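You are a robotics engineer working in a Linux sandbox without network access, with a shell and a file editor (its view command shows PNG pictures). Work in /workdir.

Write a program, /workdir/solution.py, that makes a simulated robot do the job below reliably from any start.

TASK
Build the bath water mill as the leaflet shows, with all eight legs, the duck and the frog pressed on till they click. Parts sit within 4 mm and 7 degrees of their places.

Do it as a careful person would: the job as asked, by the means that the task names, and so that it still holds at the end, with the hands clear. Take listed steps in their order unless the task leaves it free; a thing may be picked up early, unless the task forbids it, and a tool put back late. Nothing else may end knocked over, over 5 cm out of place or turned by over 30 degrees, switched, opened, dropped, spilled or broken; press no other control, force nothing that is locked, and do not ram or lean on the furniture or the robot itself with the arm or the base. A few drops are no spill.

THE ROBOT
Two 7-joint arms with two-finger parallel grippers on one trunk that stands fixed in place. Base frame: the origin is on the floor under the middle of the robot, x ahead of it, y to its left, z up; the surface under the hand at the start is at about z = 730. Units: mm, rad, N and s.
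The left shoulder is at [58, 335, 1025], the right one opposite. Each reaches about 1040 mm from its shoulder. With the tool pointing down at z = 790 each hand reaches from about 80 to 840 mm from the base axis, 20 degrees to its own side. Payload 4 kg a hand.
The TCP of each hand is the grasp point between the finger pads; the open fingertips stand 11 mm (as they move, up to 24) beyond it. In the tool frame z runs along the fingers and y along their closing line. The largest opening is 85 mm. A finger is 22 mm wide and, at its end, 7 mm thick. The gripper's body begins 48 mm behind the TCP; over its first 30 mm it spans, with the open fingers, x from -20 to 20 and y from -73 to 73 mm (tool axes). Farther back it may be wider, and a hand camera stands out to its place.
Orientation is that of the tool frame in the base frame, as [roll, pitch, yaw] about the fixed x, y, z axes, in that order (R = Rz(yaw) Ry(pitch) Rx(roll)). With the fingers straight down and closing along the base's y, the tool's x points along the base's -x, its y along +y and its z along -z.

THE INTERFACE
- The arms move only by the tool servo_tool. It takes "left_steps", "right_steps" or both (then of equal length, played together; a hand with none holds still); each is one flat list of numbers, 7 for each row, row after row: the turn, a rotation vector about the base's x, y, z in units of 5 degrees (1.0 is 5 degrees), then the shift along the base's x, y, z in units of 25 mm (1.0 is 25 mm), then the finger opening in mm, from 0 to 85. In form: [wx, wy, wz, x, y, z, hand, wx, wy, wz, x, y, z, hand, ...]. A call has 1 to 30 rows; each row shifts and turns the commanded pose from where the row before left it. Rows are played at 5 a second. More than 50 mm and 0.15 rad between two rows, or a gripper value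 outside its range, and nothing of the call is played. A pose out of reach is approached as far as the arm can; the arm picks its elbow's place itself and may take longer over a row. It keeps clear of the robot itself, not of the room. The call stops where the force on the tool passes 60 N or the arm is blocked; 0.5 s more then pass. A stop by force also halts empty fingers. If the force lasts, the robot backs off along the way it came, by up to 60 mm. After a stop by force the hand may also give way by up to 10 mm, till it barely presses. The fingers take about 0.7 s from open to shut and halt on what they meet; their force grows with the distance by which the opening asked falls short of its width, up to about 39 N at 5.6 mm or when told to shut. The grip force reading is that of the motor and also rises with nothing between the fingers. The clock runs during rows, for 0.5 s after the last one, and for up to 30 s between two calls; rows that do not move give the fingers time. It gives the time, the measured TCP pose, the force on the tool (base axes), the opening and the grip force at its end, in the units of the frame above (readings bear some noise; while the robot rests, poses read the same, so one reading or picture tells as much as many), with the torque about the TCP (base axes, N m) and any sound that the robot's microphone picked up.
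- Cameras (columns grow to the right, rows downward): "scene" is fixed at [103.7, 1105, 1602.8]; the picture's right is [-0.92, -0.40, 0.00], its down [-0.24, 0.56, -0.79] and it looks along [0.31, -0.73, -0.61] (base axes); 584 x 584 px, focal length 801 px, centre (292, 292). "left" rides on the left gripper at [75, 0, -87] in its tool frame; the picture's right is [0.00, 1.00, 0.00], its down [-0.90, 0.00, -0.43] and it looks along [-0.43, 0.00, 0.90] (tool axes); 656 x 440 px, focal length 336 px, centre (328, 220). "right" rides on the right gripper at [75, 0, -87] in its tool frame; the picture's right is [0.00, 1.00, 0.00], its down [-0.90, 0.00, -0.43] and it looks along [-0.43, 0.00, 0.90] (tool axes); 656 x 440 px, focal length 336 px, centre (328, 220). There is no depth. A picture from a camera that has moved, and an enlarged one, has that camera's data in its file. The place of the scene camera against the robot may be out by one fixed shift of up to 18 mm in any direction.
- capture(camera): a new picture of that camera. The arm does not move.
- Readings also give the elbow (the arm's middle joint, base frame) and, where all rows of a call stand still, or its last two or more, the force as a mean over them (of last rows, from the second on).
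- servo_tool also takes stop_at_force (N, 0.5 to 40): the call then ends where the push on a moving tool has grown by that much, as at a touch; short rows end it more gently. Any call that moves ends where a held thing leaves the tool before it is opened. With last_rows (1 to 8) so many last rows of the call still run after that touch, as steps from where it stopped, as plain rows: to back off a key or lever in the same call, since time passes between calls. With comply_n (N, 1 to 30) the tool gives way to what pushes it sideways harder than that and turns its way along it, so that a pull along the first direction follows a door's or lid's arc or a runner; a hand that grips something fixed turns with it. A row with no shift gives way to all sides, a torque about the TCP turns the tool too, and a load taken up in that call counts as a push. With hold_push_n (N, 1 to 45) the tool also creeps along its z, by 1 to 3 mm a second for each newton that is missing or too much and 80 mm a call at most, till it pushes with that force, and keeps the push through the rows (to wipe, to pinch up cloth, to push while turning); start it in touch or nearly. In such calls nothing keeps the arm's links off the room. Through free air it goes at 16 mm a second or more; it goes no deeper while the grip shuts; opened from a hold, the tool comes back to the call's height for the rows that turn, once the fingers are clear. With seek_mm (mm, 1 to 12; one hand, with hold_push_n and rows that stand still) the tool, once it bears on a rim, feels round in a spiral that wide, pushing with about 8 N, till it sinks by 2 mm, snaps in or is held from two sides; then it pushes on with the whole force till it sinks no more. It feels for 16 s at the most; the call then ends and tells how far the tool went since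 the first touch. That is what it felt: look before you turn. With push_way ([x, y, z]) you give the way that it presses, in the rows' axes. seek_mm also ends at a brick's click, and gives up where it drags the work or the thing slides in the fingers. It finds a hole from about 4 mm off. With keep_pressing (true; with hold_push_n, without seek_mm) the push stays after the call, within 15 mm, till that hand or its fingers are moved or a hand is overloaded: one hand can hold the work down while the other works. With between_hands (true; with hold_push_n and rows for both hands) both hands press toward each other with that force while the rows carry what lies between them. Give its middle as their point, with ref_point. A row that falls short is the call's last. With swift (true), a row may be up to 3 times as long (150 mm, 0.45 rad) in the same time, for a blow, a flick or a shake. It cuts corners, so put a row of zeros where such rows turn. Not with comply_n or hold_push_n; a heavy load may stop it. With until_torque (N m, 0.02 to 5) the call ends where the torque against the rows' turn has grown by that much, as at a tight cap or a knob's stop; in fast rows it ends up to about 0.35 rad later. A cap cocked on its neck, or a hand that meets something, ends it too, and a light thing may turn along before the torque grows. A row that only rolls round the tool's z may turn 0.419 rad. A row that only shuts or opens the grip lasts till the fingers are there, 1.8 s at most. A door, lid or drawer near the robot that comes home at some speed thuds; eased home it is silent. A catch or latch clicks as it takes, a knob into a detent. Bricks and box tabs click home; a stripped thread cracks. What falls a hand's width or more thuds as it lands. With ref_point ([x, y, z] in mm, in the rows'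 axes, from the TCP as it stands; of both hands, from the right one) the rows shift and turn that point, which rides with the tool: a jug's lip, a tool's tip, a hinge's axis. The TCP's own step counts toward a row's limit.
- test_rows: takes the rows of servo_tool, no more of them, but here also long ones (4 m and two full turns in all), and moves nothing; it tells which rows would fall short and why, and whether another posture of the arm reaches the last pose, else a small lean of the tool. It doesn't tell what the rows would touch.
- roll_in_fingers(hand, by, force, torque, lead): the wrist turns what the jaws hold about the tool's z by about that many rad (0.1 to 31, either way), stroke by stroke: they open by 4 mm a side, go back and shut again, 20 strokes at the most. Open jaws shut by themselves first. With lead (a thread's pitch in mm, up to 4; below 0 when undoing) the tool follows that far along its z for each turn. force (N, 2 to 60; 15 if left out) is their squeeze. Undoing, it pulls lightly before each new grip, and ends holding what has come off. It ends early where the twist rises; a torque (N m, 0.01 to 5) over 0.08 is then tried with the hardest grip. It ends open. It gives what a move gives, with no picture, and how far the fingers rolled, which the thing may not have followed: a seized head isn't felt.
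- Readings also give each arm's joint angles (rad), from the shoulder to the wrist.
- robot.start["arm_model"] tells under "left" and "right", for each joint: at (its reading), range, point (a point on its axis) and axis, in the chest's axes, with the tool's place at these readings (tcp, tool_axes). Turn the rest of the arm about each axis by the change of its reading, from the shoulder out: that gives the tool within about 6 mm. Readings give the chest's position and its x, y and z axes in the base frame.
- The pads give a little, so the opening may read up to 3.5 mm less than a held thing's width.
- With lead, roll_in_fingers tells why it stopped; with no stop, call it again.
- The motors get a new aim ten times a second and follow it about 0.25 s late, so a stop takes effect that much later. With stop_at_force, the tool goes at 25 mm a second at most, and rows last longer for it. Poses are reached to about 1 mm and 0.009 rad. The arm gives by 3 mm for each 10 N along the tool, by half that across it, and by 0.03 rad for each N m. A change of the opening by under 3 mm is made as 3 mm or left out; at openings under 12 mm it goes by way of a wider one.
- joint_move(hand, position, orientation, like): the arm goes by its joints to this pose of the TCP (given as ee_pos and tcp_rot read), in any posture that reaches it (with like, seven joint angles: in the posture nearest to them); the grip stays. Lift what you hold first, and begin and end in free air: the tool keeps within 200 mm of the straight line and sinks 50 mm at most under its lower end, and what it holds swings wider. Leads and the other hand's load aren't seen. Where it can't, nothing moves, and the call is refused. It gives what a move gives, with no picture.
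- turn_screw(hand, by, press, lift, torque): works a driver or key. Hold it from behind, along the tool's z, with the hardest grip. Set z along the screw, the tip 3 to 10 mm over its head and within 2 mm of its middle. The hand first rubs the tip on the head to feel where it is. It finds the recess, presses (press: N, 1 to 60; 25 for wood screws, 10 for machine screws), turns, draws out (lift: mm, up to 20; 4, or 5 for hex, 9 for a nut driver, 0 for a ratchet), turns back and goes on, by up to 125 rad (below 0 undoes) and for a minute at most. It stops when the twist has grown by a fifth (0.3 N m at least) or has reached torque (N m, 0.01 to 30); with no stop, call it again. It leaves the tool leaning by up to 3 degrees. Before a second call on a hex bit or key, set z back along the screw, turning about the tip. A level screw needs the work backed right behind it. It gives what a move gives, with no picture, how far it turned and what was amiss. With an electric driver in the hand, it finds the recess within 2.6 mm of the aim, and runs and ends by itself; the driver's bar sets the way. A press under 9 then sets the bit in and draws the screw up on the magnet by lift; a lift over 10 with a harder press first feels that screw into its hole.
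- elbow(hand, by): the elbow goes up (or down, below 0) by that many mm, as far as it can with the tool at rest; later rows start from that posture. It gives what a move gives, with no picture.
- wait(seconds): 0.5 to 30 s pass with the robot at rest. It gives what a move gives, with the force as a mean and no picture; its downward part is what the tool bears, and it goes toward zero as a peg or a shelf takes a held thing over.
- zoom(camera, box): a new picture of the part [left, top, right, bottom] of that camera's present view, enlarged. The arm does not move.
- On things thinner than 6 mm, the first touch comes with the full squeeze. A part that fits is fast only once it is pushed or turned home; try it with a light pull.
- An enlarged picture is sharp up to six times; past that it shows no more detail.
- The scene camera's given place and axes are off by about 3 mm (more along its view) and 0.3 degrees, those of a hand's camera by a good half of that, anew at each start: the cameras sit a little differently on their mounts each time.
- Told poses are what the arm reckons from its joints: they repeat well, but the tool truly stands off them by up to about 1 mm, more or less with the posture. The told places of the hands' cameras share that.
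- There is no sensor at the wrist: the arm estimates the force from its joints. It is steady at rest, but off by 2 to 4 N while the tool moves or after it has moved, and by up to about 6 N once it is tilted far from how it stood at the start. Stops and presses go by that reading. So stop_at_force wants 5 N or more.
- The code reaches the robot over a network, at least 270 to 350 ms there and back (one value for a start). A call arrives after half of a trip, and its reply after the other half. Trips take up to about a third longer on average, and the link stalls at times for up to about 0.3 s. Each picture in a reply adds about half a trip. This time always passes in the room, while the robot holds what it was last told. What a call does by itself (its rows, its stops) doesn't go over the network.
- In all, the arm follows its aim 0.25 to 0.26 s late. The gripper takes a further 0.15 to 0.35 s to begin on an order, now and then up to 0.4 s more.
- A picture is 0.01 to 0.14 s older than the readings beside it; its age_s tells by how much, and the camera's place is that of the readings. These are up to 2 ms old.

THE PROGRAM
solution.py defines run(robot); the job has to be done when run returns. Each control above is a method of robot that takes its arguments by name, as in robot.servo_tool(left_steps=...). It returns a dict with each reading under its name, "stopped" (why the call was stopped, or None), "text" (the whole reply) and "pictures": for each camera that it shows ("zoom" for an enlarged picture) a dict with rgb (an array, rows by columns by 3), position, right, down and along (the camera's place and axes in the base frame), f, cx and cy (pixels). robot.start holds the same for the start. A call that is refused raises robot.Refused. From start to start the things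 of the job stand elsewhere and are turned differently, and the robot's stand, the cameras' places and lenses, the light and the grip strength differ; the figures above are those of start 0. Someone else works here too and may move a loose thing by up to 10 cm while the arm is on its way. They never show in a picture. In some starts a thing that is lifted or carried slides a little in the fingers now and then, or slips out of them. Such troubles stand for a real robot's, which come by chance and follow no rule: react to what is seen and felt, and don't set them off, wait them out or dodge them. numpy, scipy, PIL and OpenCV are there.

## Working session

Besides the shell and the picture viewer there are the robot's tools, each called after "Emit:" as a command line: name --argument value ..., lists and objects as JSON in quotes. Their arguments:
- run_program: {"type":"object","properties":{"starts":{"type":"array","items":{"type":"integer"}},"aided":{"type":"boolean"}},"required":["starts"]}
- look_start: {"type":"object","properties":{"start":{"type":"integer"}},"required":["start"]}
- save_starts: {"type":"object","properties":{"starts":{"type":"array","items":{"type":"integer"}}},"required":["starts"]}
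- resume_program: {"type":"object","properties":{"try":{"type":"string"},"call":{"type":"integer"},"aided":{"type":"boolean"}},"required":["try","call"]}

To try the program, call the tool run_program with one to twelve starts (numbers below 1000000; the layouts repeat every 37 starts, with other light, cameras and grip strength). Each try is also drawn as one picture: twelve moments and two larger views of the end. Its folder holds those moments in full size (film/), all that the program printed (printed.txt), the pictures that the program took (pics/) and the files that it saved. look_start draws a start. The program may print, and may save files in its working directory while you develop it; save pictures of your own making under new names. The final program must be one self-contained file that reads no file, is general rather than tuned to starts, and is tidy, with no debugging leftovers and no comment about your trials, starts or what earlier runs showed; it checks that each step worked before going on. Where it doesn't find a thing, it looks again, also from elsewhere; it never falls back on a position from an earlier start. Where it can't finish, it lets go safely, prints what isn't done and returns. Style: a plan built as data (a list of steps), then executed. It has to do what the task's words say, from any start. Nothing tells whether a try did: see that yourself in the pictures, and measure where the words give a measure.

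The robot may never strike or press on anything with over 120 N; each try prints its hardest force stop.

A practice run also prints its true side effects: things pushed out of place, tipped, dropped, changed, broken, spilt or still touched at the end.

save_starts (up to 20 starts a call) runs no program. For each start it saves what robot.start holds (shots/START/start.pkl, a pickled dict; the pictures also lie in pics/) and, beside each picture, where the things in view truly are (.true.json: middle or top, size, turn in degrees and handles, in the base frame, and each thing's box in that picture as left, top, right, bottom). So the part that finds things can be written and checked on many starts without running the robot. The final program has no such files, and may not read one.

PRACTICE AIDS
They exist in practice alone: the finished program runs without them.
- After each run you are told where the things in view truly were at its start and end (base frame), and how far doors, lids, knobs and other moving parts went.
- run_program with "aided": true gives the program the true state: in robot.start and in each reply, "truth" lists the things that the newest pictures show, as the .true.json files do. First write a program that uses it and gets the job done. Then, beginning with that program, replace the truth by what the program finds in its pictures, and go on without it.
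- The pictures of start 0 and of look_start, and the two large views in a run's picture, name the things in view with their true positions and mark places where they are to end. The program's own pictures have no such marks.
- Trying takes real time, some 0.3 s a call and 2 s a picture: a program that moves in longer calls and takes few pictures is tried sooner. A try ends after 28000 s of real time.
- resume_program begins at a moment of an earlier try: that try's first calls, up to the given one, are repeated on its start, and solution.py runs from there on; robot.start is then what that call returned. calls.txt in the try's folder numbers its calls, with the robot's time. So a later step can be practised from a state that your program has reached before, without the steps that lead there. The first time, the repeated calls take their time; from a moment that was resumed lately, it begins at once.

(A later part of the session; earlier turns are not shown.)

Emit:
run_program --starts '[27,28,29,30,31,32,33,34,35,36]' --aided false

```text
start 27: the program ran to its end; ended at 2140 s after 1175 calls; force stops 0; side effects: none; picture: runs/028_start27/film.png
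truly, at the start (base frame, mm): water mill base middle [569.0, -12.0, 744.0], turned 85.0 degrees; yellow notched beam middle [565.0, 263.0, 755.0], turned -92.0 degrees; yellow notched beam middle [630.0, 261.0, 755.0], turned -92.0 degrees; orange paddle wheel middle [587.0, -229.0, 774.0], turned -92.0 degrees; pink paddle wheel middle [584.0, -336.0, 774.0], turned -92.0 degrees; white mill deck middle [690.0, -314.0, 764.0], turned -92.0 degrees; blue mill hopper middle [413.0, -178.0, 756.0], turned 107.0 degrees; blue mill hopper middle [462.0, -308.0, 766.0], turned -92.0 degrees; red mill leg middle [639.0, 446.0, 741.0], turned 34.0 degrees; green mill leg middle [385.0, 292.0, 742.0], turned -114.0 degrees; red mill leg middle [516.0, 263.0, 749.0], turned -74.0 degrees; green mill leg middle [462.0, 348.0, 749.0], turned 2.0 degrees; red mill leg middle [399.0, 439.0, 740.0], turned 82.0 degrees; green mill leg middle [447.0, 474.0, 741.0], turned -45.0 degrees; red mill leg middle [387.0, 137.0, 740.0], turned -64.0 degrees; green mill leg middle [434.0, 118.0, 744.0], turned -143.0 degrees
truly, at the end (base frame, mm): water mill base middle [569.0, -12.0, 744.0], turned 84.0 degrees; yellow notched beam middle [513.0, -7.0, 813.0], turned -96.0 degrees; yellow notched beam middle [585.0, -13.0, 813.0], turned 84.0 degrees; orange paddle wheel middle [546.0, -53.0, 812.0], turned -95.0 degrees; white mill deck middle [549.0, -10.0, 888.0], turned 85.0 degrees; blue mill hopper middle [555.0, 49.0, 887.0], turned -129.0 degrees; blue mill hopper middle [543.0, -68.0, 887.0], turned 0.0 degrees; red mill leg middle [575.0, -108.0, 777.0], turned -107.0 degrees; green mill leg middle [522.0, 88.0, 851.0], turned -179.0 degrees; red mill leg middle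 [522.0, 88.0, 777.0], turned -129.0 degrees; green mill leg middle [576.0, -108.0, 851.0], turned -45.0 degrees; red mill leg middle [504.0, -101.0, 777.0], turned 166.0 degrees; green mill leg middle [504.0, -101.0, 851.0], turned -158.0 degrees; yellow duck figure middle [432.0, -385.0, 755.0], turned 50.0 degrees; green frog figure middle [392.0, -109.0, 750.0], turned 149.0 degrees; mill leg board middle [540.0, 264.0, 737.0], turned -92.0 degrees
Step 8: the frog is not held fit for its seat.
Step 8: no free way for the right hand.
Step 8: the frog is not held fit for its seat.
Step 8: the frog is not held fit for its seat.
Step 8: the frog is not held fit for its seat.
Step 8: the frog is not held fit for its seat.
Step 8: the frog is not held fit for its seat.
Step 8: the frog is not held fit for its seat.
Stopped: the frog would not go on.
Not done: step 8, the frog.
Not done: step 8, the duck.

start 28: the program ran to its end; ended at 1659 s after 893 calls; force stops 0; side effects: none; picture: runs/028_start28/film.png
truly, at the start (base frame, mm): water mill base middle [475.0, 87.0, 744.0], turned 0.0 degrees; yellow notched beam middle [532.0, 407.0, 755.0], turned -95.0 degrees; yellow notched beam middle [583.0, 371.0, 755.0], turned -96.0 degrees; orange paddle wheel middle [500.0, -127.0, 774.0], turned -90.0 degrees; pink paddle wheel middle [500.0, -234.0, 774.0], turned -90.0 degrees; white mill deck middle [656.0, -275.0, 760.0], turned 69.0 degrees; blue mill hopper middle [309.0, -120.0, 747.0], turned -24.0 degrees; blue mill hopper middle [377.0, -210.0, 766.0], turned -90.0 degrees; red mill leg middle [403.0, 475.0, 768.0], turned -96.0 degrees; green mill leg middle [476.0, 438.0, 748.0], turned -80.0 degrees; red mill leg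 middle [367.0, 436.0, 748.0], turned -118.0 degrees; green mill leg middle [438.0, 511.0, 748.0], turned -152.0 degrees; red mill leg middle [420.0, 393.0, 748.0], turned -161.0 degrees; green mill leg middle [343.0, 375.0, 740.0], turned -180.0 degrees; red mill leg middle [311.0, 302.0, 740.0], turned 150.0 degrees; green mill leg middle [299.0, 381.0, 741.0], turned 180.0 degrees
truly, at the end (base frame, mm): water mill base middle [476.0, 88.0, 744.0], turned 1.0 degrees; yellow notched beam middle [476.0, 72.0, 813.0], turned 1.0 degrees; yellow notched beam middle [476.0, 144.0, 813.0], turned -179.0 degrees; orange paddle wheel middle [434.0, 107.0, 812.0], turned -179.0 degrees; pink paddle wheel middle [519.0, 108.0, 812.0], turned -179.0 degrees; white mill deck middle [476.0, 108.0, 888.0], turned -180.0 degrees; blue mill hopper middle [418.0, 107.0, 887.0], turned 39.0 degrees; blue mill hopper middle [534.0, 108.0, 887.0], turned 144.0 degrees; red mill leg middle [571.0, 73.0, 777.0], turned -53.0 degrees; green mill leg middle [381.0, 71.0, 851.0], turned -140.0 degrees; red mill leg middle [571.0, 145.0, 777.0], turned 96.0 degrees; green mill leg middle [571.0, 72.0, 851.0], turned 50.0 degrees; red mill leg middle [381.0, 71.0, 777.0], turned 168.0 degrees; green mill leg middle [381.0, 142.0, 851.0], turned -99.0 degrees; red mill leg middle [381.0, 143.0, 777.0], turned 44.0 degrees; green mill leg middle [571.0, 145.0, 851.0], turned -63.0 degrees
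The mill is built.

start 29: the program ran to its end; ended at 1515 s after 853 calls; force stops 0; side effects: none; picture: runs/028_start29/film.png
truly, at the start (base frame, mm): water mill base middle [536.0, 42.0, 744.0], turned 4.0 degrees; yellow notched beam middle [617.0, 349.0, 755.0], turned -80.0 degrees; yellow notched beam middle [681.0, 360.0, 755.0], turned -80.0 degrees; orange paddle wheel middle [596.0, -185.0, 774.0], turned -91.0 degrees; pink paddle wheel middle [593.0, -292.0, 774.0], turned -91.0 degrees; white mill deck middle [699.0, -270.0, 764.0], turned -91.0 degrees; blue mill hopper middle [441.0, -119.0, 756.0], turned 63.0 degrees; blue mill hopper middle [444.0, -280.0, 764.0], turned 62.0 degrees; red mill leg middle [541.0, 404.0, 748.0], turned -57.0 degrees; green mill leg middle [447.0, 461.0, 746.0], turned 148.0 degrees; red mill leg middle [466.0, 366.0, 748.0], turned 31.0 degrees; green mill leg middle [498.0, 424.0, 748.0], turned 0.0 degrees; red mill leg middle [498.0, 300.0, 768.0], turned -80.0 degrees; green mill leg middle [553.0, 309.0, 768.0], turned -80.0 degrees; red mill leg middle [448.0, 192.0, 740.0], turned -34.0 degrees; green mill leg middle [596.0, 140.0, 740.0], turned -117.0 degrees
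truly, at the end (base frame, mm): water mill base middle [536.0, 41.0, 744.0], turned 4.0 degrees; yellow notched beam middle [532.0, 97.0, 813.0], turned 4.0 degrees; yellow notched beam middle [538.0, 25.0, 813.0], turned 4.0 degrees; orange paddle wheel middle [492.0, 57.0, 812.0], turned -176.0 degrees; pink paddle wheel middle [578.0, 65.0, 812.0], turned -176.0 degrees; white mill deck middle [536.0, 61.0, 888.0], turned 4.0 degrees; blue mill hopper middle [594.0, 65.0, 887.0], turned -138.0 degrees; blue mill hopper middle [478.0, 58.0, 887.0], turned 169.0 degrees; red mill leg middle [438.0, 91.0, 777.0], turned 79.0 degrees; green mill leg middle [627.0, 104.0, 851.0], turned 108.0 degrees; red mill leg middle [443.0, 19.0, 777.0], turned 47.0 degrees; green mill leg middle [443.0, 19.0, 851.0], turned 105.0 degrees; red mill leg middle [632.0, 32.0, 777.0], turned -174.0 degrees; green mill leg middle [632.0, 32.0, 851.0], turned 116.0 degrees; red mill leg middle [627.0, 104.0, 777.0], turned 166.0 degrees; green mill leg middle [438.0, 90.0, 851.0], turned 166.0 degrees
The mill is built.

start 30: the program ran to its end; ended at 1830 s after 983 calls; force stops 0; side effects: none; picture: runs/028_start30/film.png
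truly, at the start (base frame, mm): water mill base middle [573.0, 123.0, 744.0], turned -2.0 degrees; yellow notched beam middle [560.0, 420.0, 755.0], turned -90.0 degrees; yellow notched beam middle [625.0, 420.0, 755.0], turned -90.0 degrees; orange paddle wheel middle [570.0, -89.0, 774.0], turned -101.0 degrees; pink paddle wheel middle [549.0, -194.0, 774.0], turned -101.0 degrees; white mill deck middle [657.0, -190.0, 764.0], turned -101.0 degrees; blue mill hopper middle [439.0, -23.0, 764.0], turned -138.0 degrees; blue mill hopper middle [397.0, -148.0, 764.0], turned 25.0 degrees; red mill leg middle [423.0, 572.0, 743.0], turned 39.0 degrees; green mill leg middle [486.0, 480.0, 748.0], turned 40.0 degrees; red mill leg middle [466.0, 430.0, 749.0], turned 101.0 degrees; green mill leg middle [581.0, 562.0, 745.0], turned 36.0 degrees; red mill leg middle [523.0, 433.0, 749.0], turned 2.0 degrees; green mill leg middle [490.0, 392.0, 768.0], turned -90.0 degrees; red mill leg middle [381.0, 550.0, 740.0], turned -83.0 degrees; green mill leg middle [377.0, 393.0, 740.0], turned 110.0 degrees
truly, at the end (base frame, mm): water mill base middle [573.0, 123.0, 744.0], turned -3.0 degrees; yellow notched beam middle [572.0, 107.0, 813.0], turned -3.0 degrees; yellow notched beam middle [576.0, 179.0, 813.0], turned -3.0 degrees; orange paddle wheel middle [531.0, 146.0, 812.0], turned -3.0 degrees; pink paddle wheel middle [617.0, 141.0, 812.0], turned 177.0 degrees; white mill deck middle [575.0, 143.0, 888.0], turned -3.0 degrees; blue mill hopper middle [517.0, 145.0, 887.0], turned -28.0 degrees; blue mill hopper middle [633.0, 140.0, 887.0], turned 51.0 degrees; red mill leg middle [671.0, 175.0, 777.0], turned -113.0 degrees; green mill leg middle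 [481.0, 183.0, 851.0], turned 66.0 degrees; red mill leg middle [478.0, 111.0, 777.0], turned 167.0 degrees; green mill leg middle [667.0, 102.0, 851.0], turned -156.0 degrees; red mill leg middle [481.0, 183.0, 777.0], turned 156.0 degrees; green mill leg middle [671.0, 175.0, 851.0], turned -174.0 degrees; red mill leg middle [667.0, 103.0, 777.0], turned -144.0 degrees; green mill leg middle [478.0, 111.0, 851.0], turned -135.0 degrees
Step 2: the red leg has moved.
Step 2: the red leg is not where it was.
The mill is built.

start 31: the program ran to its end; ended at 1592 s after 873 calls; force stops 0; side effects: none; picture: runs/028_start31/film.png
truly, at the start (base frame, mm): water mill base middle [526.0, 83.0, 744.0], turned 71.0 degrees; yellow notched beam middle [610.0, 370.0, 755.0], turned -90.0 degrees; yellow notched beam middle [675.0, 370.0, 755.0], turned -90.0 degrees; orange paddle wheel middle [582.0, -134.0, 774.0], turned -92.0 degrees; pink paddle wheel middle [577.0, -241.0, 774.0], turned -92.0 degrees; white mill deck middle [683.0, -221.0, 764.0], turned -92.0 degrees; blue mill hopper middle [494.0, -126.0, 755.0], turned 136.0 degrees; blue mill hopper middle [482.0, -236.0, 764.0], turned -105.0 degrees; red mill leg middle [497.0, 441.0, 748.0], turned -68.0 degrees; green mill leg middle [541.0, 309.0, 748.0], turned 53.0 degrees; red mill leg middle [476.0, 373.0, 749.0], turned 57.0 degrees; green mill leg middle [564.0, 380.0, 749.0], turned -34.0 degrees; red mill leg middle [479.0, 306.0, 749.0], turned 72.0 degrees; green mill leg middle [594.0, 575.0, 741.0], turned 68.0 degrees; red mill leg middle [416.0, 275.0, 740.0], turned 118.0 degrees; green mill leg middle [541.0, 256.0, 749.0], turned 86.0 degrees
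truly, at the end (base frame, mm): water mill base middle [526.0, 82.0, 744.0], turned 71.0 degrees; yellow notched beam middle [473.0, 100.0, 813.0], turned -109.0 degrees; yellow notched beam middle [541.0, 77.0, 813.0], turned 71.0 degrees; orange paddle wheel middle [493.0, 48.0, 812.0], turned -109.0 degrees; pink paddle wheel middle [521.0, 130.0, 812.0], turned 71.0 degrees; white mill deck middle [507.0, 88.0, 888.0], turned -109.0 degrees; blue mill hopper middle [489.0, 33.0, 887.0], turned 126.0 degrees; blue mill hopper middle [527.0, 143.0, 887.0], turned 119.0 degrees; red mill leg middle [510.0, -13.0, 777.0], turned 28.0 degrees; green mill leg middle [510.0, -13.0, 851.0], turned -163.0 degrees; red mill leg middle [442.0, 11.0, 777.0], turned 64.0 degrees; green mill leg middle [572.0, 167.0, 851.0], turned 101.0 degrees; red mill leg middle [504.0, 190.0, 777.0], turned 94.0 degrees; green mill leg middle [442.0, 11.0, 851.0], turned -28.0 degrees; red mill leg middle [572.0, 167.0, 777.0], turned -136.0 degrees; green mill leg middle [504.0, 190.0, 851.0], turned 73.0 degrees
Step 5: the green leg is not where it was.
The mill is built.

start 32: the program ran to its end; ended at 1833 s after 952 calls; force stops 0; side effects: none; picture: runs/028_start32/film.png
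truly, at the start (base frame, mm): water mill base middle [576.0, 182.0, 744.0], turned 172.0 degrees; yellow notched beam middle [570.0, 424.0, 755.0], turned -93.0 degrees; yellow notched beam middle [635.0, 420.0, 755.0], turned -93.0 degrees; orange paddle wheel middle [558.0, -83.0, 774.0], turned -83.0 degrees; pink paddle wheel middle [571.0, -189.0, 774.0], turned -83.0 degrees; white mill deck middle [672.0, -153.0, 764.0], turned -83.0 degrees; blue mill hopper middle [434.0, -55.0, 764.0], turned 68.0 degrees; blue mill hopper middle [457.0, -209.0, 764.0], turned 10.0 degrees; red mill leg middle [465.0, 556.0, 749.0], turned 85.0 degrees; green mill leg middle [436.0, 472.0, 748.0], turned 113.0 degrees; red mill leg middle [457.0, 385.0, 749.0], turned 163.0 degrees; green mill leg middle [484.0, 468.0, 748.0], turned 112.0 degrees; red mill leg middle [502.0, 362.0, 749.0], turned 37.0 degrees; green mill leg middle [581.0, 572.0, 744.0], turned 32.0 degrees; red mill leg middle [379.0, 529.0, 740.0], turned 123.0 degrees; green mill leg middle [451.0, 317.0, 749.0], turned 99.0 degrees
truly, at the end (base frame, mm): water mill base middle [567.0, 183.0, 744.0], turned 170.0 degrees; yellow notched beam middle [557.0, 127.0, 813.0], turned 170.0 degrees; yellow notched beam middle [569.0, 198.0, 813.0], turned -10.0 degrees; orange paddle wheel middle [605.0, 154.0, 812.0], turned -10.0 degrees; pink paddle wheel middle [521.0, 170.0, 812.0], turned -10.0 degrees; white mill deck middle [563.0, 163.0, 888.0], turned -11.0 degrees; blue mill hopper middle [621.0, 152.0, 887.0], turned 104.0 degrees; blue mill hopper middle [507.0, 174.0, 887.0], turned 139.0 degrees; red mill leg middle [663.0, 181.0, 777.0], turned 100.0 degrees; green mill leg middle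 [476.0, 215.0, 851.0], turned -169.0 degrees; red mill leg middle [464.0, 144.0, 777.0], turned 157.0 degrees; green mill leg middle [463.0, 144.0, 851.0], turned -176.0 degrees; red mill leg middle [476.0, 215.0, 777.0], turned -114.0 degrees; green mill leg middle [663.0, 181.0, 851.0], turned 107.0 degrees; red mill leg middle [651.0, 111.0, 777.0], turned -171.0 degrees; green mill leg middle [650.0, 110.0, 851.0], turned -162.0 degrees
Step 2: the red leg slipped out.
Step 2: the red leg has moved.
The mill is built.

start 33: the program ran to its end; ended at 1610 s after 891 calls; force stops 0; side effects: none; picture: runs/028_start33/film.png
truly, at the start (base frame, mm): water mill base middle [550.0, 80.0, 744.0], turned -6.0 degrees; yellow notched beam middle [545.0, 355.0, 755.0], turned 82.0 degrees; yellow notched beam middle [625.0, 370.0, 755.0], turned -90.0 degrees; orange paddle wheel middle [502.0, -121.0, 773.0], turned -42.0 degrees; pink paddle wheel middle [534.0, -226.0, 774.0], turned -87.0 degrees; white mill deck middle [637.0, -195.0, 764.0], turned -87.0 degrees; blue mill hopper middle [374.0, -111.0, 764.0], turned 120.0 degrees; blue mill hopper middle [382.0, -220.0, 764.0], turned 179.0 degrees; red mill leg middle [421.0, 462.0, 748.0], turned -59.0 degrees; green mill leg middle [487.0, 554.0, 740.0], turned -80.0 degrees; red mill leg middle [421.0, 335.0, 748.0], turned 3.0 degrees; green mill leg middle [567.0, 518.0, 740.0], turned -31.0 degrees; red mill leg middle [458.0, 414.0, 748.0], turned 57.0 degrees; green mill leg middle [503.0, 373.0, 748.0], turned 44.0 degrees; red mill leg middle [404.0, 223.0, 742.0], turned -171.0 degrees; green mill leg middle [380.0, 295.0, 740.0], turned 58.0 degrees
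truly, at the end (base frame, mm): water mill base middle [551.0, 80.0, 744.0], turned -6.0 degrees; yellow notched beam middle [550.0, 64.0, 813.0], turned -6.0 degrees; yellow notched beam middle [557.0, 136.0, 813.0], turned 174.0 degrees; orange paddle wheel middle [511.0, 104.0, 812.0], turned -6.0 degrees; pink paddle wheel middle [596.0, 97.0, 812.0], turned -6.0 degrees; white mill deck middle [554.0, 100.0, 888.0], turned 174.0 degrees; blue mill hopper middle [612.0, 93.0, 887.0], turned 118.0 degrees; blue mill hopper middle [497.0, 106.0, 887.0], turned -94.0 degrees; red mill leg middle [462.0, 145.0, 777.0], turned 96.0 degrees; green mill leg middle [652.0, 126.0, 851.0], turned 18.0 degrees; red mill leg middle [455.0, 73.0, 777.0], turned -53.0 degrees; green mill leg middle [455.0, 73.0, 851.0], turned -94.0 degrees; red mill leg middle [644.0, 54.0, 777.0], turned 68.0 degrees; green mill leg middle [644.0, 55.0, 851.0], turned -78.0 degrees; red mill leg middle [651.0, 126.0, 777.0], turned 72.0 degrees; green mill leg middle [463.0, 145.0, 851.0], turned 81.0 degrees
Step 5: the green leg slipped out.
The mill is built.

start 34: the program ran to its end; ended at 2145 s after 1096 calls; force stops 0; side effects: none; picture: runs/028_start34/film.png
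truly, at the start (base frame, mm): water mill base middle [580.0, -21.0, 744.0], turned -164.0 degrees; yellow notched beam middle [601.0, 314.0, 755.0], turned -99.0 degrees; yellow notched beam middle [675.0, 270.0, 755.0], turned -90.0 degrees; orange paddle wheel middle [532.0, -208.0, 773.0], turned 89.0 degrees; pink paddle wheel middle [591.0, -324.0, 774.0], turned -94.0 degrees; white mill deck middle [697.0, -307.0, 764.0], turned -94.0 degrees; blue mill hopper middle [422.0, -179.0, 756.0], turned 109.0 degrees; blue mill hopper middle [507.0, -323.0, 755.0], turned 60.0 degrees; red mill leg middle [531.0, 341.0, 748.0], turned 24.0 degrees; green mill leg middle [449.0, 474.0, 741.0], turned 108.0 degrees; red mill leg middle [485.0, 298.0, 768.0], turned -90.0 degrees; green mill leg middle [540.0, 298.0, 768.0], turned -90.0 degrees; red mill leg middle [498.0, 441.0, 741.0], turned -70.0 degrees; green mill leg middle [435.0, 294.0, 740.0], turned -180.0 degrees; red mill leg middle [555.0, 164.0, 749.0], turned -48.0 degrees; green mill leg middle [418.0, 172.0, 740.0], turned 9.0 degrees
truly, at the end (base frame, mm): water mill base middle [580.0, -21.0, 744.0], turned -164.0 degrees; yellow notched beam middle [575.0, -6.0, 813.0], turned -164.0 degrees; yellow notched beam middle [595.0, -75.0, 813.0], turned -164.0 degrees; orange paddle wheel middle [627.0, -28.0, 812.0], turned -164.0 degrees; pink paddle wheel middle [544.0, -52.0, 812.0], turned 16.0 degrees; white mill deck middle [586.0, -41.0, 888.0], turned 16.0 degrees; blue mill hopper middle [641.0, -25.0, 887.0], turned 76.0 degrees; blue mill hopper middle [531.0, -57.0, 887.0], turned -133.0 degrees; red mill leg middle [484.0, -32.0, 777.0], turned -130.0 degrees; green mill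 leg middle [666.0, 21.0, 851.0], turned 93.0 degrees; red mill leg middle [687.0, -47.0, 777.0], turned 104.0 degrees; green mill leg middle [687.0, -48.0, 851.0], turned -8.0 degrees; red mill leg middle [666.0, 22.0, 777.0], turned -87.0 degrees; green mill leg middle [484.0, -32.0, 851.0], turned 138.0 degrees; red mill leg middle [505.0, -101.0, 777.0], turned 94.0 degrees; green mill leg middle [504.0, -102.0, 851.0], turned -178.0 degrees
Step 5: the green leg has moved.
Step 5: the green leg is not where it was.
Step 8: the frog slipped out.
Step 8: the frog is not where it was.
The mill is built.

start 35: the program ran to its end; ended at 2810 s after 1437 calls; force stops 0; side effects: none; picture: runs/028_start35/film.png
truly, at the start (base frame, mm): water mill base middle [510.0, 90.0, 744.0], turned -170.0 degrees; yellow notched beam middle [567.0, 369.0, 755.0], turned -90.0 degrees; yellow notched beam middle [516.0, 518.0, 747.0], turned 176.0 degrees; orange paddle wheel middle [556.0, -156.0, 774.0], turned -100.0 degrees; pink paddle wheel middle [538.0, -261.0, 774.0], turned -100.0 degrees; white mill deck middle [645.0, -255.0, 764.0], turned -100.0 degrees; blue mill hopper middle [386.0, -116.0, 756.0], turned 91.0 degrees; blue mill hopper middle [390.0, -225.0, 764.0], turned -85.0 degrees; red mill leg middle [417.0, 421.0, 748.0], turned 145.0 degrees; green mill leg middle [469.0, 368.0, 748.0], turned 39.0 degrees; red mill leg middle [607.0, 312.0, 749.0], turned -151.0 degrees; green mill leg middle [493.0, 371.0, 748.0], turned -142.0 degrees; red mill leg middle [622.0, 393.0, 749.0], turned -144.0 degrees; green mill leg middle [418.0, 463.0, 748.0], turned 143.0 degrees; red mill leg middle [564.0, 197.0, 740.0],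 turned 136.0 degrees; green mill leg middle [384.0, 272.0, 743.0], turned -132.0 degrees
truly, at the end (base frame, mm): water mill base middle [509.0, 90.0, 744.0], turned -170.0 degrees; yellow notched beam middle [519.0, 35.0, 813.0], turned 10.0 degrees; yellow notched beam middle [506.0, 106.0, 814.0], turned 10.0 degrees; orange paddle wheel middle [554.0, 79.0, 812.0], turned -170.0 degrees; pink paddle wheel middle [470.0, 64.0, 812.0], turned -170.0 degrees; white mill deck middle [512.0, 71.0, 888.0], turned 10.0 degrees; blue mill hopper middle [570.0, 81.0, 887.0], turned -15.0 degrees; blue mill hopper middle [454.0, 60.0, 887.0], turned -155.0 degrees; red mill leg middle [600.0, 122.0, 777.0], turned -167.0 degrees; green mill leg middle [425.0, 18.0, 851.0], turned -162.0 degrees; red mill leg middle [425.0, 18.0, 777.0], turned -156.0 degrees; green mill leg middle [413.0, 89.0, 851.0], turned 100.0 degrees; red mill leg middle [613.0, 51.0, 777.0], turned -173.0 degrees; green mill leg middle [612.0, 51.0, 851.0], turned -68.0 degrees; red mill leg middle [413.0, 89.0, 777.0], turned 159.0 degrees; green mill leg middle [600.0, 122.0, 851.0], turned 39.0 degrees
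Step 2: the red leg slipped out.
Step 2: the fingers met something by the red leg.
Step 6: the deck slipped out.
Step 8: the left hand fell short.
Step 8: the frog is not held fit for its seat.
Step 8: the duck is not held fit for its seat.
Step 8: the duck is not held fit for its seat.
Step 8: the duck is not held fit for its seat.
Step 8: the duck is not held fit for its seat.
Step 8: the duck is not held fit for its seat.
Step 8: the duck is not held fit for its seat.
Step 8: the duck is not held fit for its seat.
The mill is built.

start 36: the program ran to its end; ended at 2720 s after 1267 calls; force stops 0; side effects: none; picture: runs/028_start36/film.png
truly, at the start (base frame, mm): water mill base middle [567.0, 53.0, 744.0], turned -171.0 degrees; yellow notched beam middle [568.0, 373.0, 755.0], turned -91.0 degrees; yellow notched beam middle [633.0, 372.0, 755.0], turned -91.0 degrees; orange paddle wheel middle [572.0, -143.0, 774.0], turned -89.0 degrees; pink paddle wheel middle [574.0, -250.0, 774.0], turned -89.0 degrees; white mill deck middle [678.0, -224.0, 764.0], turned -89.0 degrees; blue mill hopper middle [431.0, -99.0, 764.0], turned -101.0 degrees; blue mill hopper middle [418.0, -213.0, 764.0], turned 134.0 degrees; red mill leg middle [448.0, 514.0, 746.0], turned 23.0 degrees; green mill leg middle [526.0, 408.0, 748.0], turned 20.0 degrees; red mill leg middle [345.0, 459.0, 741.0], turned 169.0 degrees; green mill leg middle [481.0, 521.0, 744.0], turned 156.0 degrees; red mill leg middle [415.0, 383.0, 748.0], turned -32.0 degrees; green mill leg middle [476.0, 429.0, 749.0], turned 22.0 degrees; red mill leg middle [399.0, 227.0, 740.0], turned -20.0 degrees; green mill leg middle [518.0, 262.0, 749.0], turned -47.0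 degrees
truly, at the end (base frame, mm): water mill base middle [568.0, 53.0, 744.0], turned -171.0 degrees; yellow notched beam middle [565.0, 69.0, 813.0], turned 9.0 degrees; yellow notched beam middle [577.0, -2.0, 813.0], turned -171.0 degrees; orange paddle wheel middle [613.0, 39.0, 812.0], turned -171.0 degrees; pink paddle wheel middle [529.0, 27.0, 812.0], turned 9.0 degrees; white mill deck middle [570.0, 33.0, 888.0], turned 9.0 degrees; blue mill hopper middle [450.0, -57.0, 747.0], turned 118.0 degrees; blue mill hopper middle [628.0, 43.0, 887.0], turned -18.0 degrees; red mill leg middle [471.0, 54.0, 777.0], turned 18.0 degrees; green mill leg middle [483.0, -17.0, 851.0], turned -175.0 degrees; red mill leg middle [670.0, 13.0, 777.0], turned -5.0 degrees; green mill leg middle [671.0, 12.0, 851.0], turned 111.0 degrees; red mill leg middle [659.0, 84.0, 777.0], turned 161.0 degrees; green mill leg middle [471.0, 54.0, 851.0], turned 50.0 degrees; red mill leg middle [483.0, -17.0, 777.0], turned 62.0 degrees; green mill leg middle [659.0, 84.0, 851.0], turned 178.0 degrees
Step 4: the pink wheel has moved.
Step 4: the pink wheel is not where it was.
Step 7: the left arm was stopped: stopped (left hand): the held thing left the tool; the commanded pose is now the measured one.
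Step 7: the hopper slipped out.
Step 7: the hopper is not where it was.
Step 7: the hopper is not where it was.
Step 7: the hopper is not where it was.
Step 7: the hopper is not where it was.
Stopped: the hopper would not go on.
Not done: step 7, the hopper.
Not done: step 8, the frog.
Not done: step 8, the duck.
```

```bash
cd /workdir; wc -l src/* solution.py; cat src/50_planner.py
```

```text
   100 src/10_geom.py
   177 src/20_shapes.py
   246 src/30_vision.py
    62 src/33_kinds.py
   184 src/35_search.py
    71 src/40_chain.py
    71 src/42_relief.py
   128 src/44_grasps.py
   186 src/46_hand.py
   134 src/50_planner.py
   271 src/60_bench.py
   363 src/70_job.py
  1995 solution.py
  3988 total
# ---------------------------------------------------------------- choosing grasps

Move = namedtuple('Move', 'cost hand thing grasp width gap rest')
Push = namedtuple('Push', 'cost hand thing start way')
RUN_UP, STROKE = 8, 60
STEEPEST, TIGHTEST, REGRASP = 68, 1.4, 3.0
PICK_GAPS, RELEASE_GAP = (10, 7, 4.5, 2.5), 4


def grasp_costs(hands, relief, poses, twins, grasps, gaps=(RELEASE_GAP,), askew=12, bystanders=None):
    """What it costs each hand to hold a part at each pose by each grasp; the best twin and finger gap for that.

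    bystanders: the relief of what must not get between the fingers.
    """
    tools = poses[:, None, None] @ (twins[:, None] @ grasps.pose)
    shape, tools = tools.shape[:3], tools.reshape(-1, 4, 4)
    tilt, roll = angle(tools[:, :3, 2], -EZ), np.abs(90 - angle(tools[:, :3, 1], EZ))
    cost, gap = np.full((len(hands), len(tools)), np.inf), np.zeros(len(tools))
    some = np.flatnonzero((tilt < STEEPEST) & (roll < askew))
    for part in np.array_split(some, len(some) // 3000 + 1):
        cost[:, part] = [hand.ease(tools[part])[0] + 0.7 * (tilt[part] / 45) ** 2 + roll[part] / 20 for hand in hands]
    widths = np.broadcast_to(grasps.width, shape).ravel()
    for width in np.unique(widths):
        some = np.flatnonzero((widths == width) & np.isfinite(cost).any(0))
        fitting = [min(g, (WIDE - width) / 2) for g in gaps]
        room = np.array([relief.clearance(tools[some], hand_skin(width, g)) for g in fitting])
        if bystanders:
            room = np.minimum(room, [bystanders.clearance(tools[some], jaws_skin(width, g)) for g in fitting])
        best = room.max(0)
        cost[:, some] += np.where(best >= TIGHTEST, 1.5 * (ROOMY / np.maximum(best, TIGHTEST) - 1), np.inf)
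        gap[some] = np.array(fitting)[room.argmax(0)]
    cost = cost.reshape(-1, *shape) + grasps.cost / 2
    return cost.min(2), cost.argmin(2), gap.reshape(shape)


def free_spots(relief, table, count):
    """Flat places on the table with much room round them, well away from its edge and from each other."""
    points = grid(np.arange(280, 760, 10), np.arange(-560, 561, 10), [TABLE])
    points[:, 2] = relief.height(points)
    points = points[(beyond(table.planes, points) < -55) & (points[:, 2] < TABLE + 10)]
    room = np.full(len(points), 110.0)
    for radius in range(100, 0, -5):
        step = relief.height(points[:, None] + lathe([(radius, 0)], sides=48)) - points[:, 2:]
        room[(step.max(1) > (1.5 if radius < 35 else 10)) | ((step.min(1) < -1.5) & (radius < 35))] = radius
    worth, chosen = np.where(room >= 35, room - 0.12 * np.linalg.norm(points[:, :2] - (480, 0), axis=1), -np.inf), []
    while len(chosen) < count and np.isfinite(worth).any():
        chosen.append(points[worth.argmax()])
        worth[np.linalg.norm(points - chosen[-1], axis=1) < 110] = -np.inf
    return chosen


def rest_poses(kind, relief, table):
    """Poses in which a part can be left at free spots."""
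    poses, axis = [], HANDLING[kind].axis
    for spot, rest in itertools.product(free_spots(relief, table, 6), HANDLING[kind].rests):
        alike = len(kind.twins) > 2 and abs(rest @ axis)[2] > 0.99
        for rot in turn(EZ, np.arange(0, 1 if alike else 360, 30)) @ rest:
            poses.append(pose(spot - np.r_[(rot @ kind.shape.middle)[:2], (kind.shape.corners @ rot[2]).min()], rot))
    poses = np.reshape(poses, (-1, 4, 4))
    body = Skin(kind.shape.skin, np.full(len(kind.shape.skin), 2))
    return poses[relief.clearance(shifted(poses, 5 * EZ), body) > 4]


class Options:
    """The ways to move one loose part: straight to a seat, or to a rest from which it can get there.

    It takes the relief of the table both with the part and without it.
    """

    def __init__(self, hands, relief, without, thing):
        self.hands, self.thing, self.kind, self.without = hands, thing, thing.kind, without
        self.grasps, self.level = HANDLING[thing.kind].grasps, levelling(thing.kind, thing.pose)
        self.picks, self.twins, self.gaps = self.costs(relief, (thing.pose @ self.level)[None], PICK_GAPS, without)

    def costs(self, relief, poses, gaps=(RELEASE_GAP,), bystanders=None):
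        askew = 28 if HANDLING[self.kind].axis is None else 12
        return grasp_costs(self.hands, relief, poses, self.kind.twins, self.grasps, gaps, askew, bystanders)

    def seating(self, seat):
        return np.where(self.grasps.firm, self.costs(self.without, (seat @ self.level)[None])[0], np.inf)

    def best(self, onward, rests=(None,)):
        """The cheapest move, given what it costs to go on with each hand, destination and grasp; or None."""
        total = self.picks + onward
        if not np.isfinite(total).any():
            return None
        hand, place, grasp = np.unravel_index(total.argmin(), total.shape)
        twin = self.twins[hand, 0, grasp]
        tool = self.level @ self.kind.twins[twin] @ self.grasps.pose[grasp]
        return Move(total.min(), self.hands[hand], self.thing, tool, self.grasps.width[grasp],
                    self.gaps[0, twin, grasp], rests[place])

    def direct(self, seat):
        return self.best(self.seating(seat))

    def by_rest(self, table, seat=None):
        """A move to a rest; with a seat, to one from which at most three more moves lead there."""
        if not np.isfinite(self.picks).any():
            return None
        rests = rest_poses(self.kind, self.without, table)
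        holding = self.costs(self.without, rests)[0]
        togo = np.where(rests[:, 2, 2] > 0.99, 0.0, 1.0)
        if seat is not None:
            togo = (holding + self.seating(seat)).min((0, 2))
            for _ in range(2):
                onward = (holding + togo[:, None]).min(1, keepdims=True, initial=np.inf)
                togo = np.minimum(togo, (holding + onward).min((0, 2)) + 2 * REGRASP)
        return self.best(holding + togo[:, None] + REGRASP, rests @ inverse(self.level))


def best_push(hands, relief, without, table, thing):
    """The best push with the shut fingertips that brings a part into the open, or None; without lacks the part."""
    ways, middle, fingers = turn(EZ, np.arange(0, 360, 15)) @ EX, thing.middle, hand_skin(0)
    own, strokes = apply(thing.pose, thing.shape.skin), np.linspace(0, STROKE, 6)[1:, None, None] * ways
    core = Skin(0.6 * (own - middle) + middle, np.ones(len(own)))
    around = lathe([(thing.shape.reach * k + 20, 0) for k in (0.3, 0.8, 1.3)])
    crowding = np.minimum(without.height((middle + strokes[-1])[:, None] + around) - TABLE, 50).mean(1)
    free = np.min([without.clearance(pose(by), core) for by in strokes], 0) > 0
    free &= beyond(table.planes, middle + strokes[-1]) < -70
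    azimuth, tilt, spin = grid(np.arange(0, 360, 30), (0, 20, 40, 55), np.arange(0, 360, 90)).T
    rots = turn(EZ, azimuth) @ turn(EY, tilt) @ turn(EZ, spin) @ DOWN
    tools = pose(middle - tip(0) * rots[:, :, 2], rots)
    tools = shifted(tools, np.outer(own[:, 2].min() + 6 - apply(tools, fingers.points)[..., 2].min(1), EZ))
    found = []
    for k in np.flatnonzero(free):
        starts = shifted(tools, -(np.max((middle - own) @ ways[k]) + RUN_UP + 9) * ways[k])
        room = np.min([relief.clearance(starts, fingers)]
                      + [without.clearance(shifted(starts, by), fingers) for by in strokes[:, k]], 0)
        cost = np.where(room >= TIGHTEST, ROOMY / np.maximum(room, TIGHTEST), np.inf)
        cost += crowding[k] / 3 + (tilt / 45) ** 2
        for hand in hands:
            total = cost + hand.ease(starts)[0] + hand.ease(shifted(starts, STROKE * ways[k]))[0]
            found.append(Push(total.min(), hand, thing, starts[total.argmin()], ways[k]))
    return min((push for push in found if np.isfinite(push.cost)), key=lambda push: push.cost, default=None)
```

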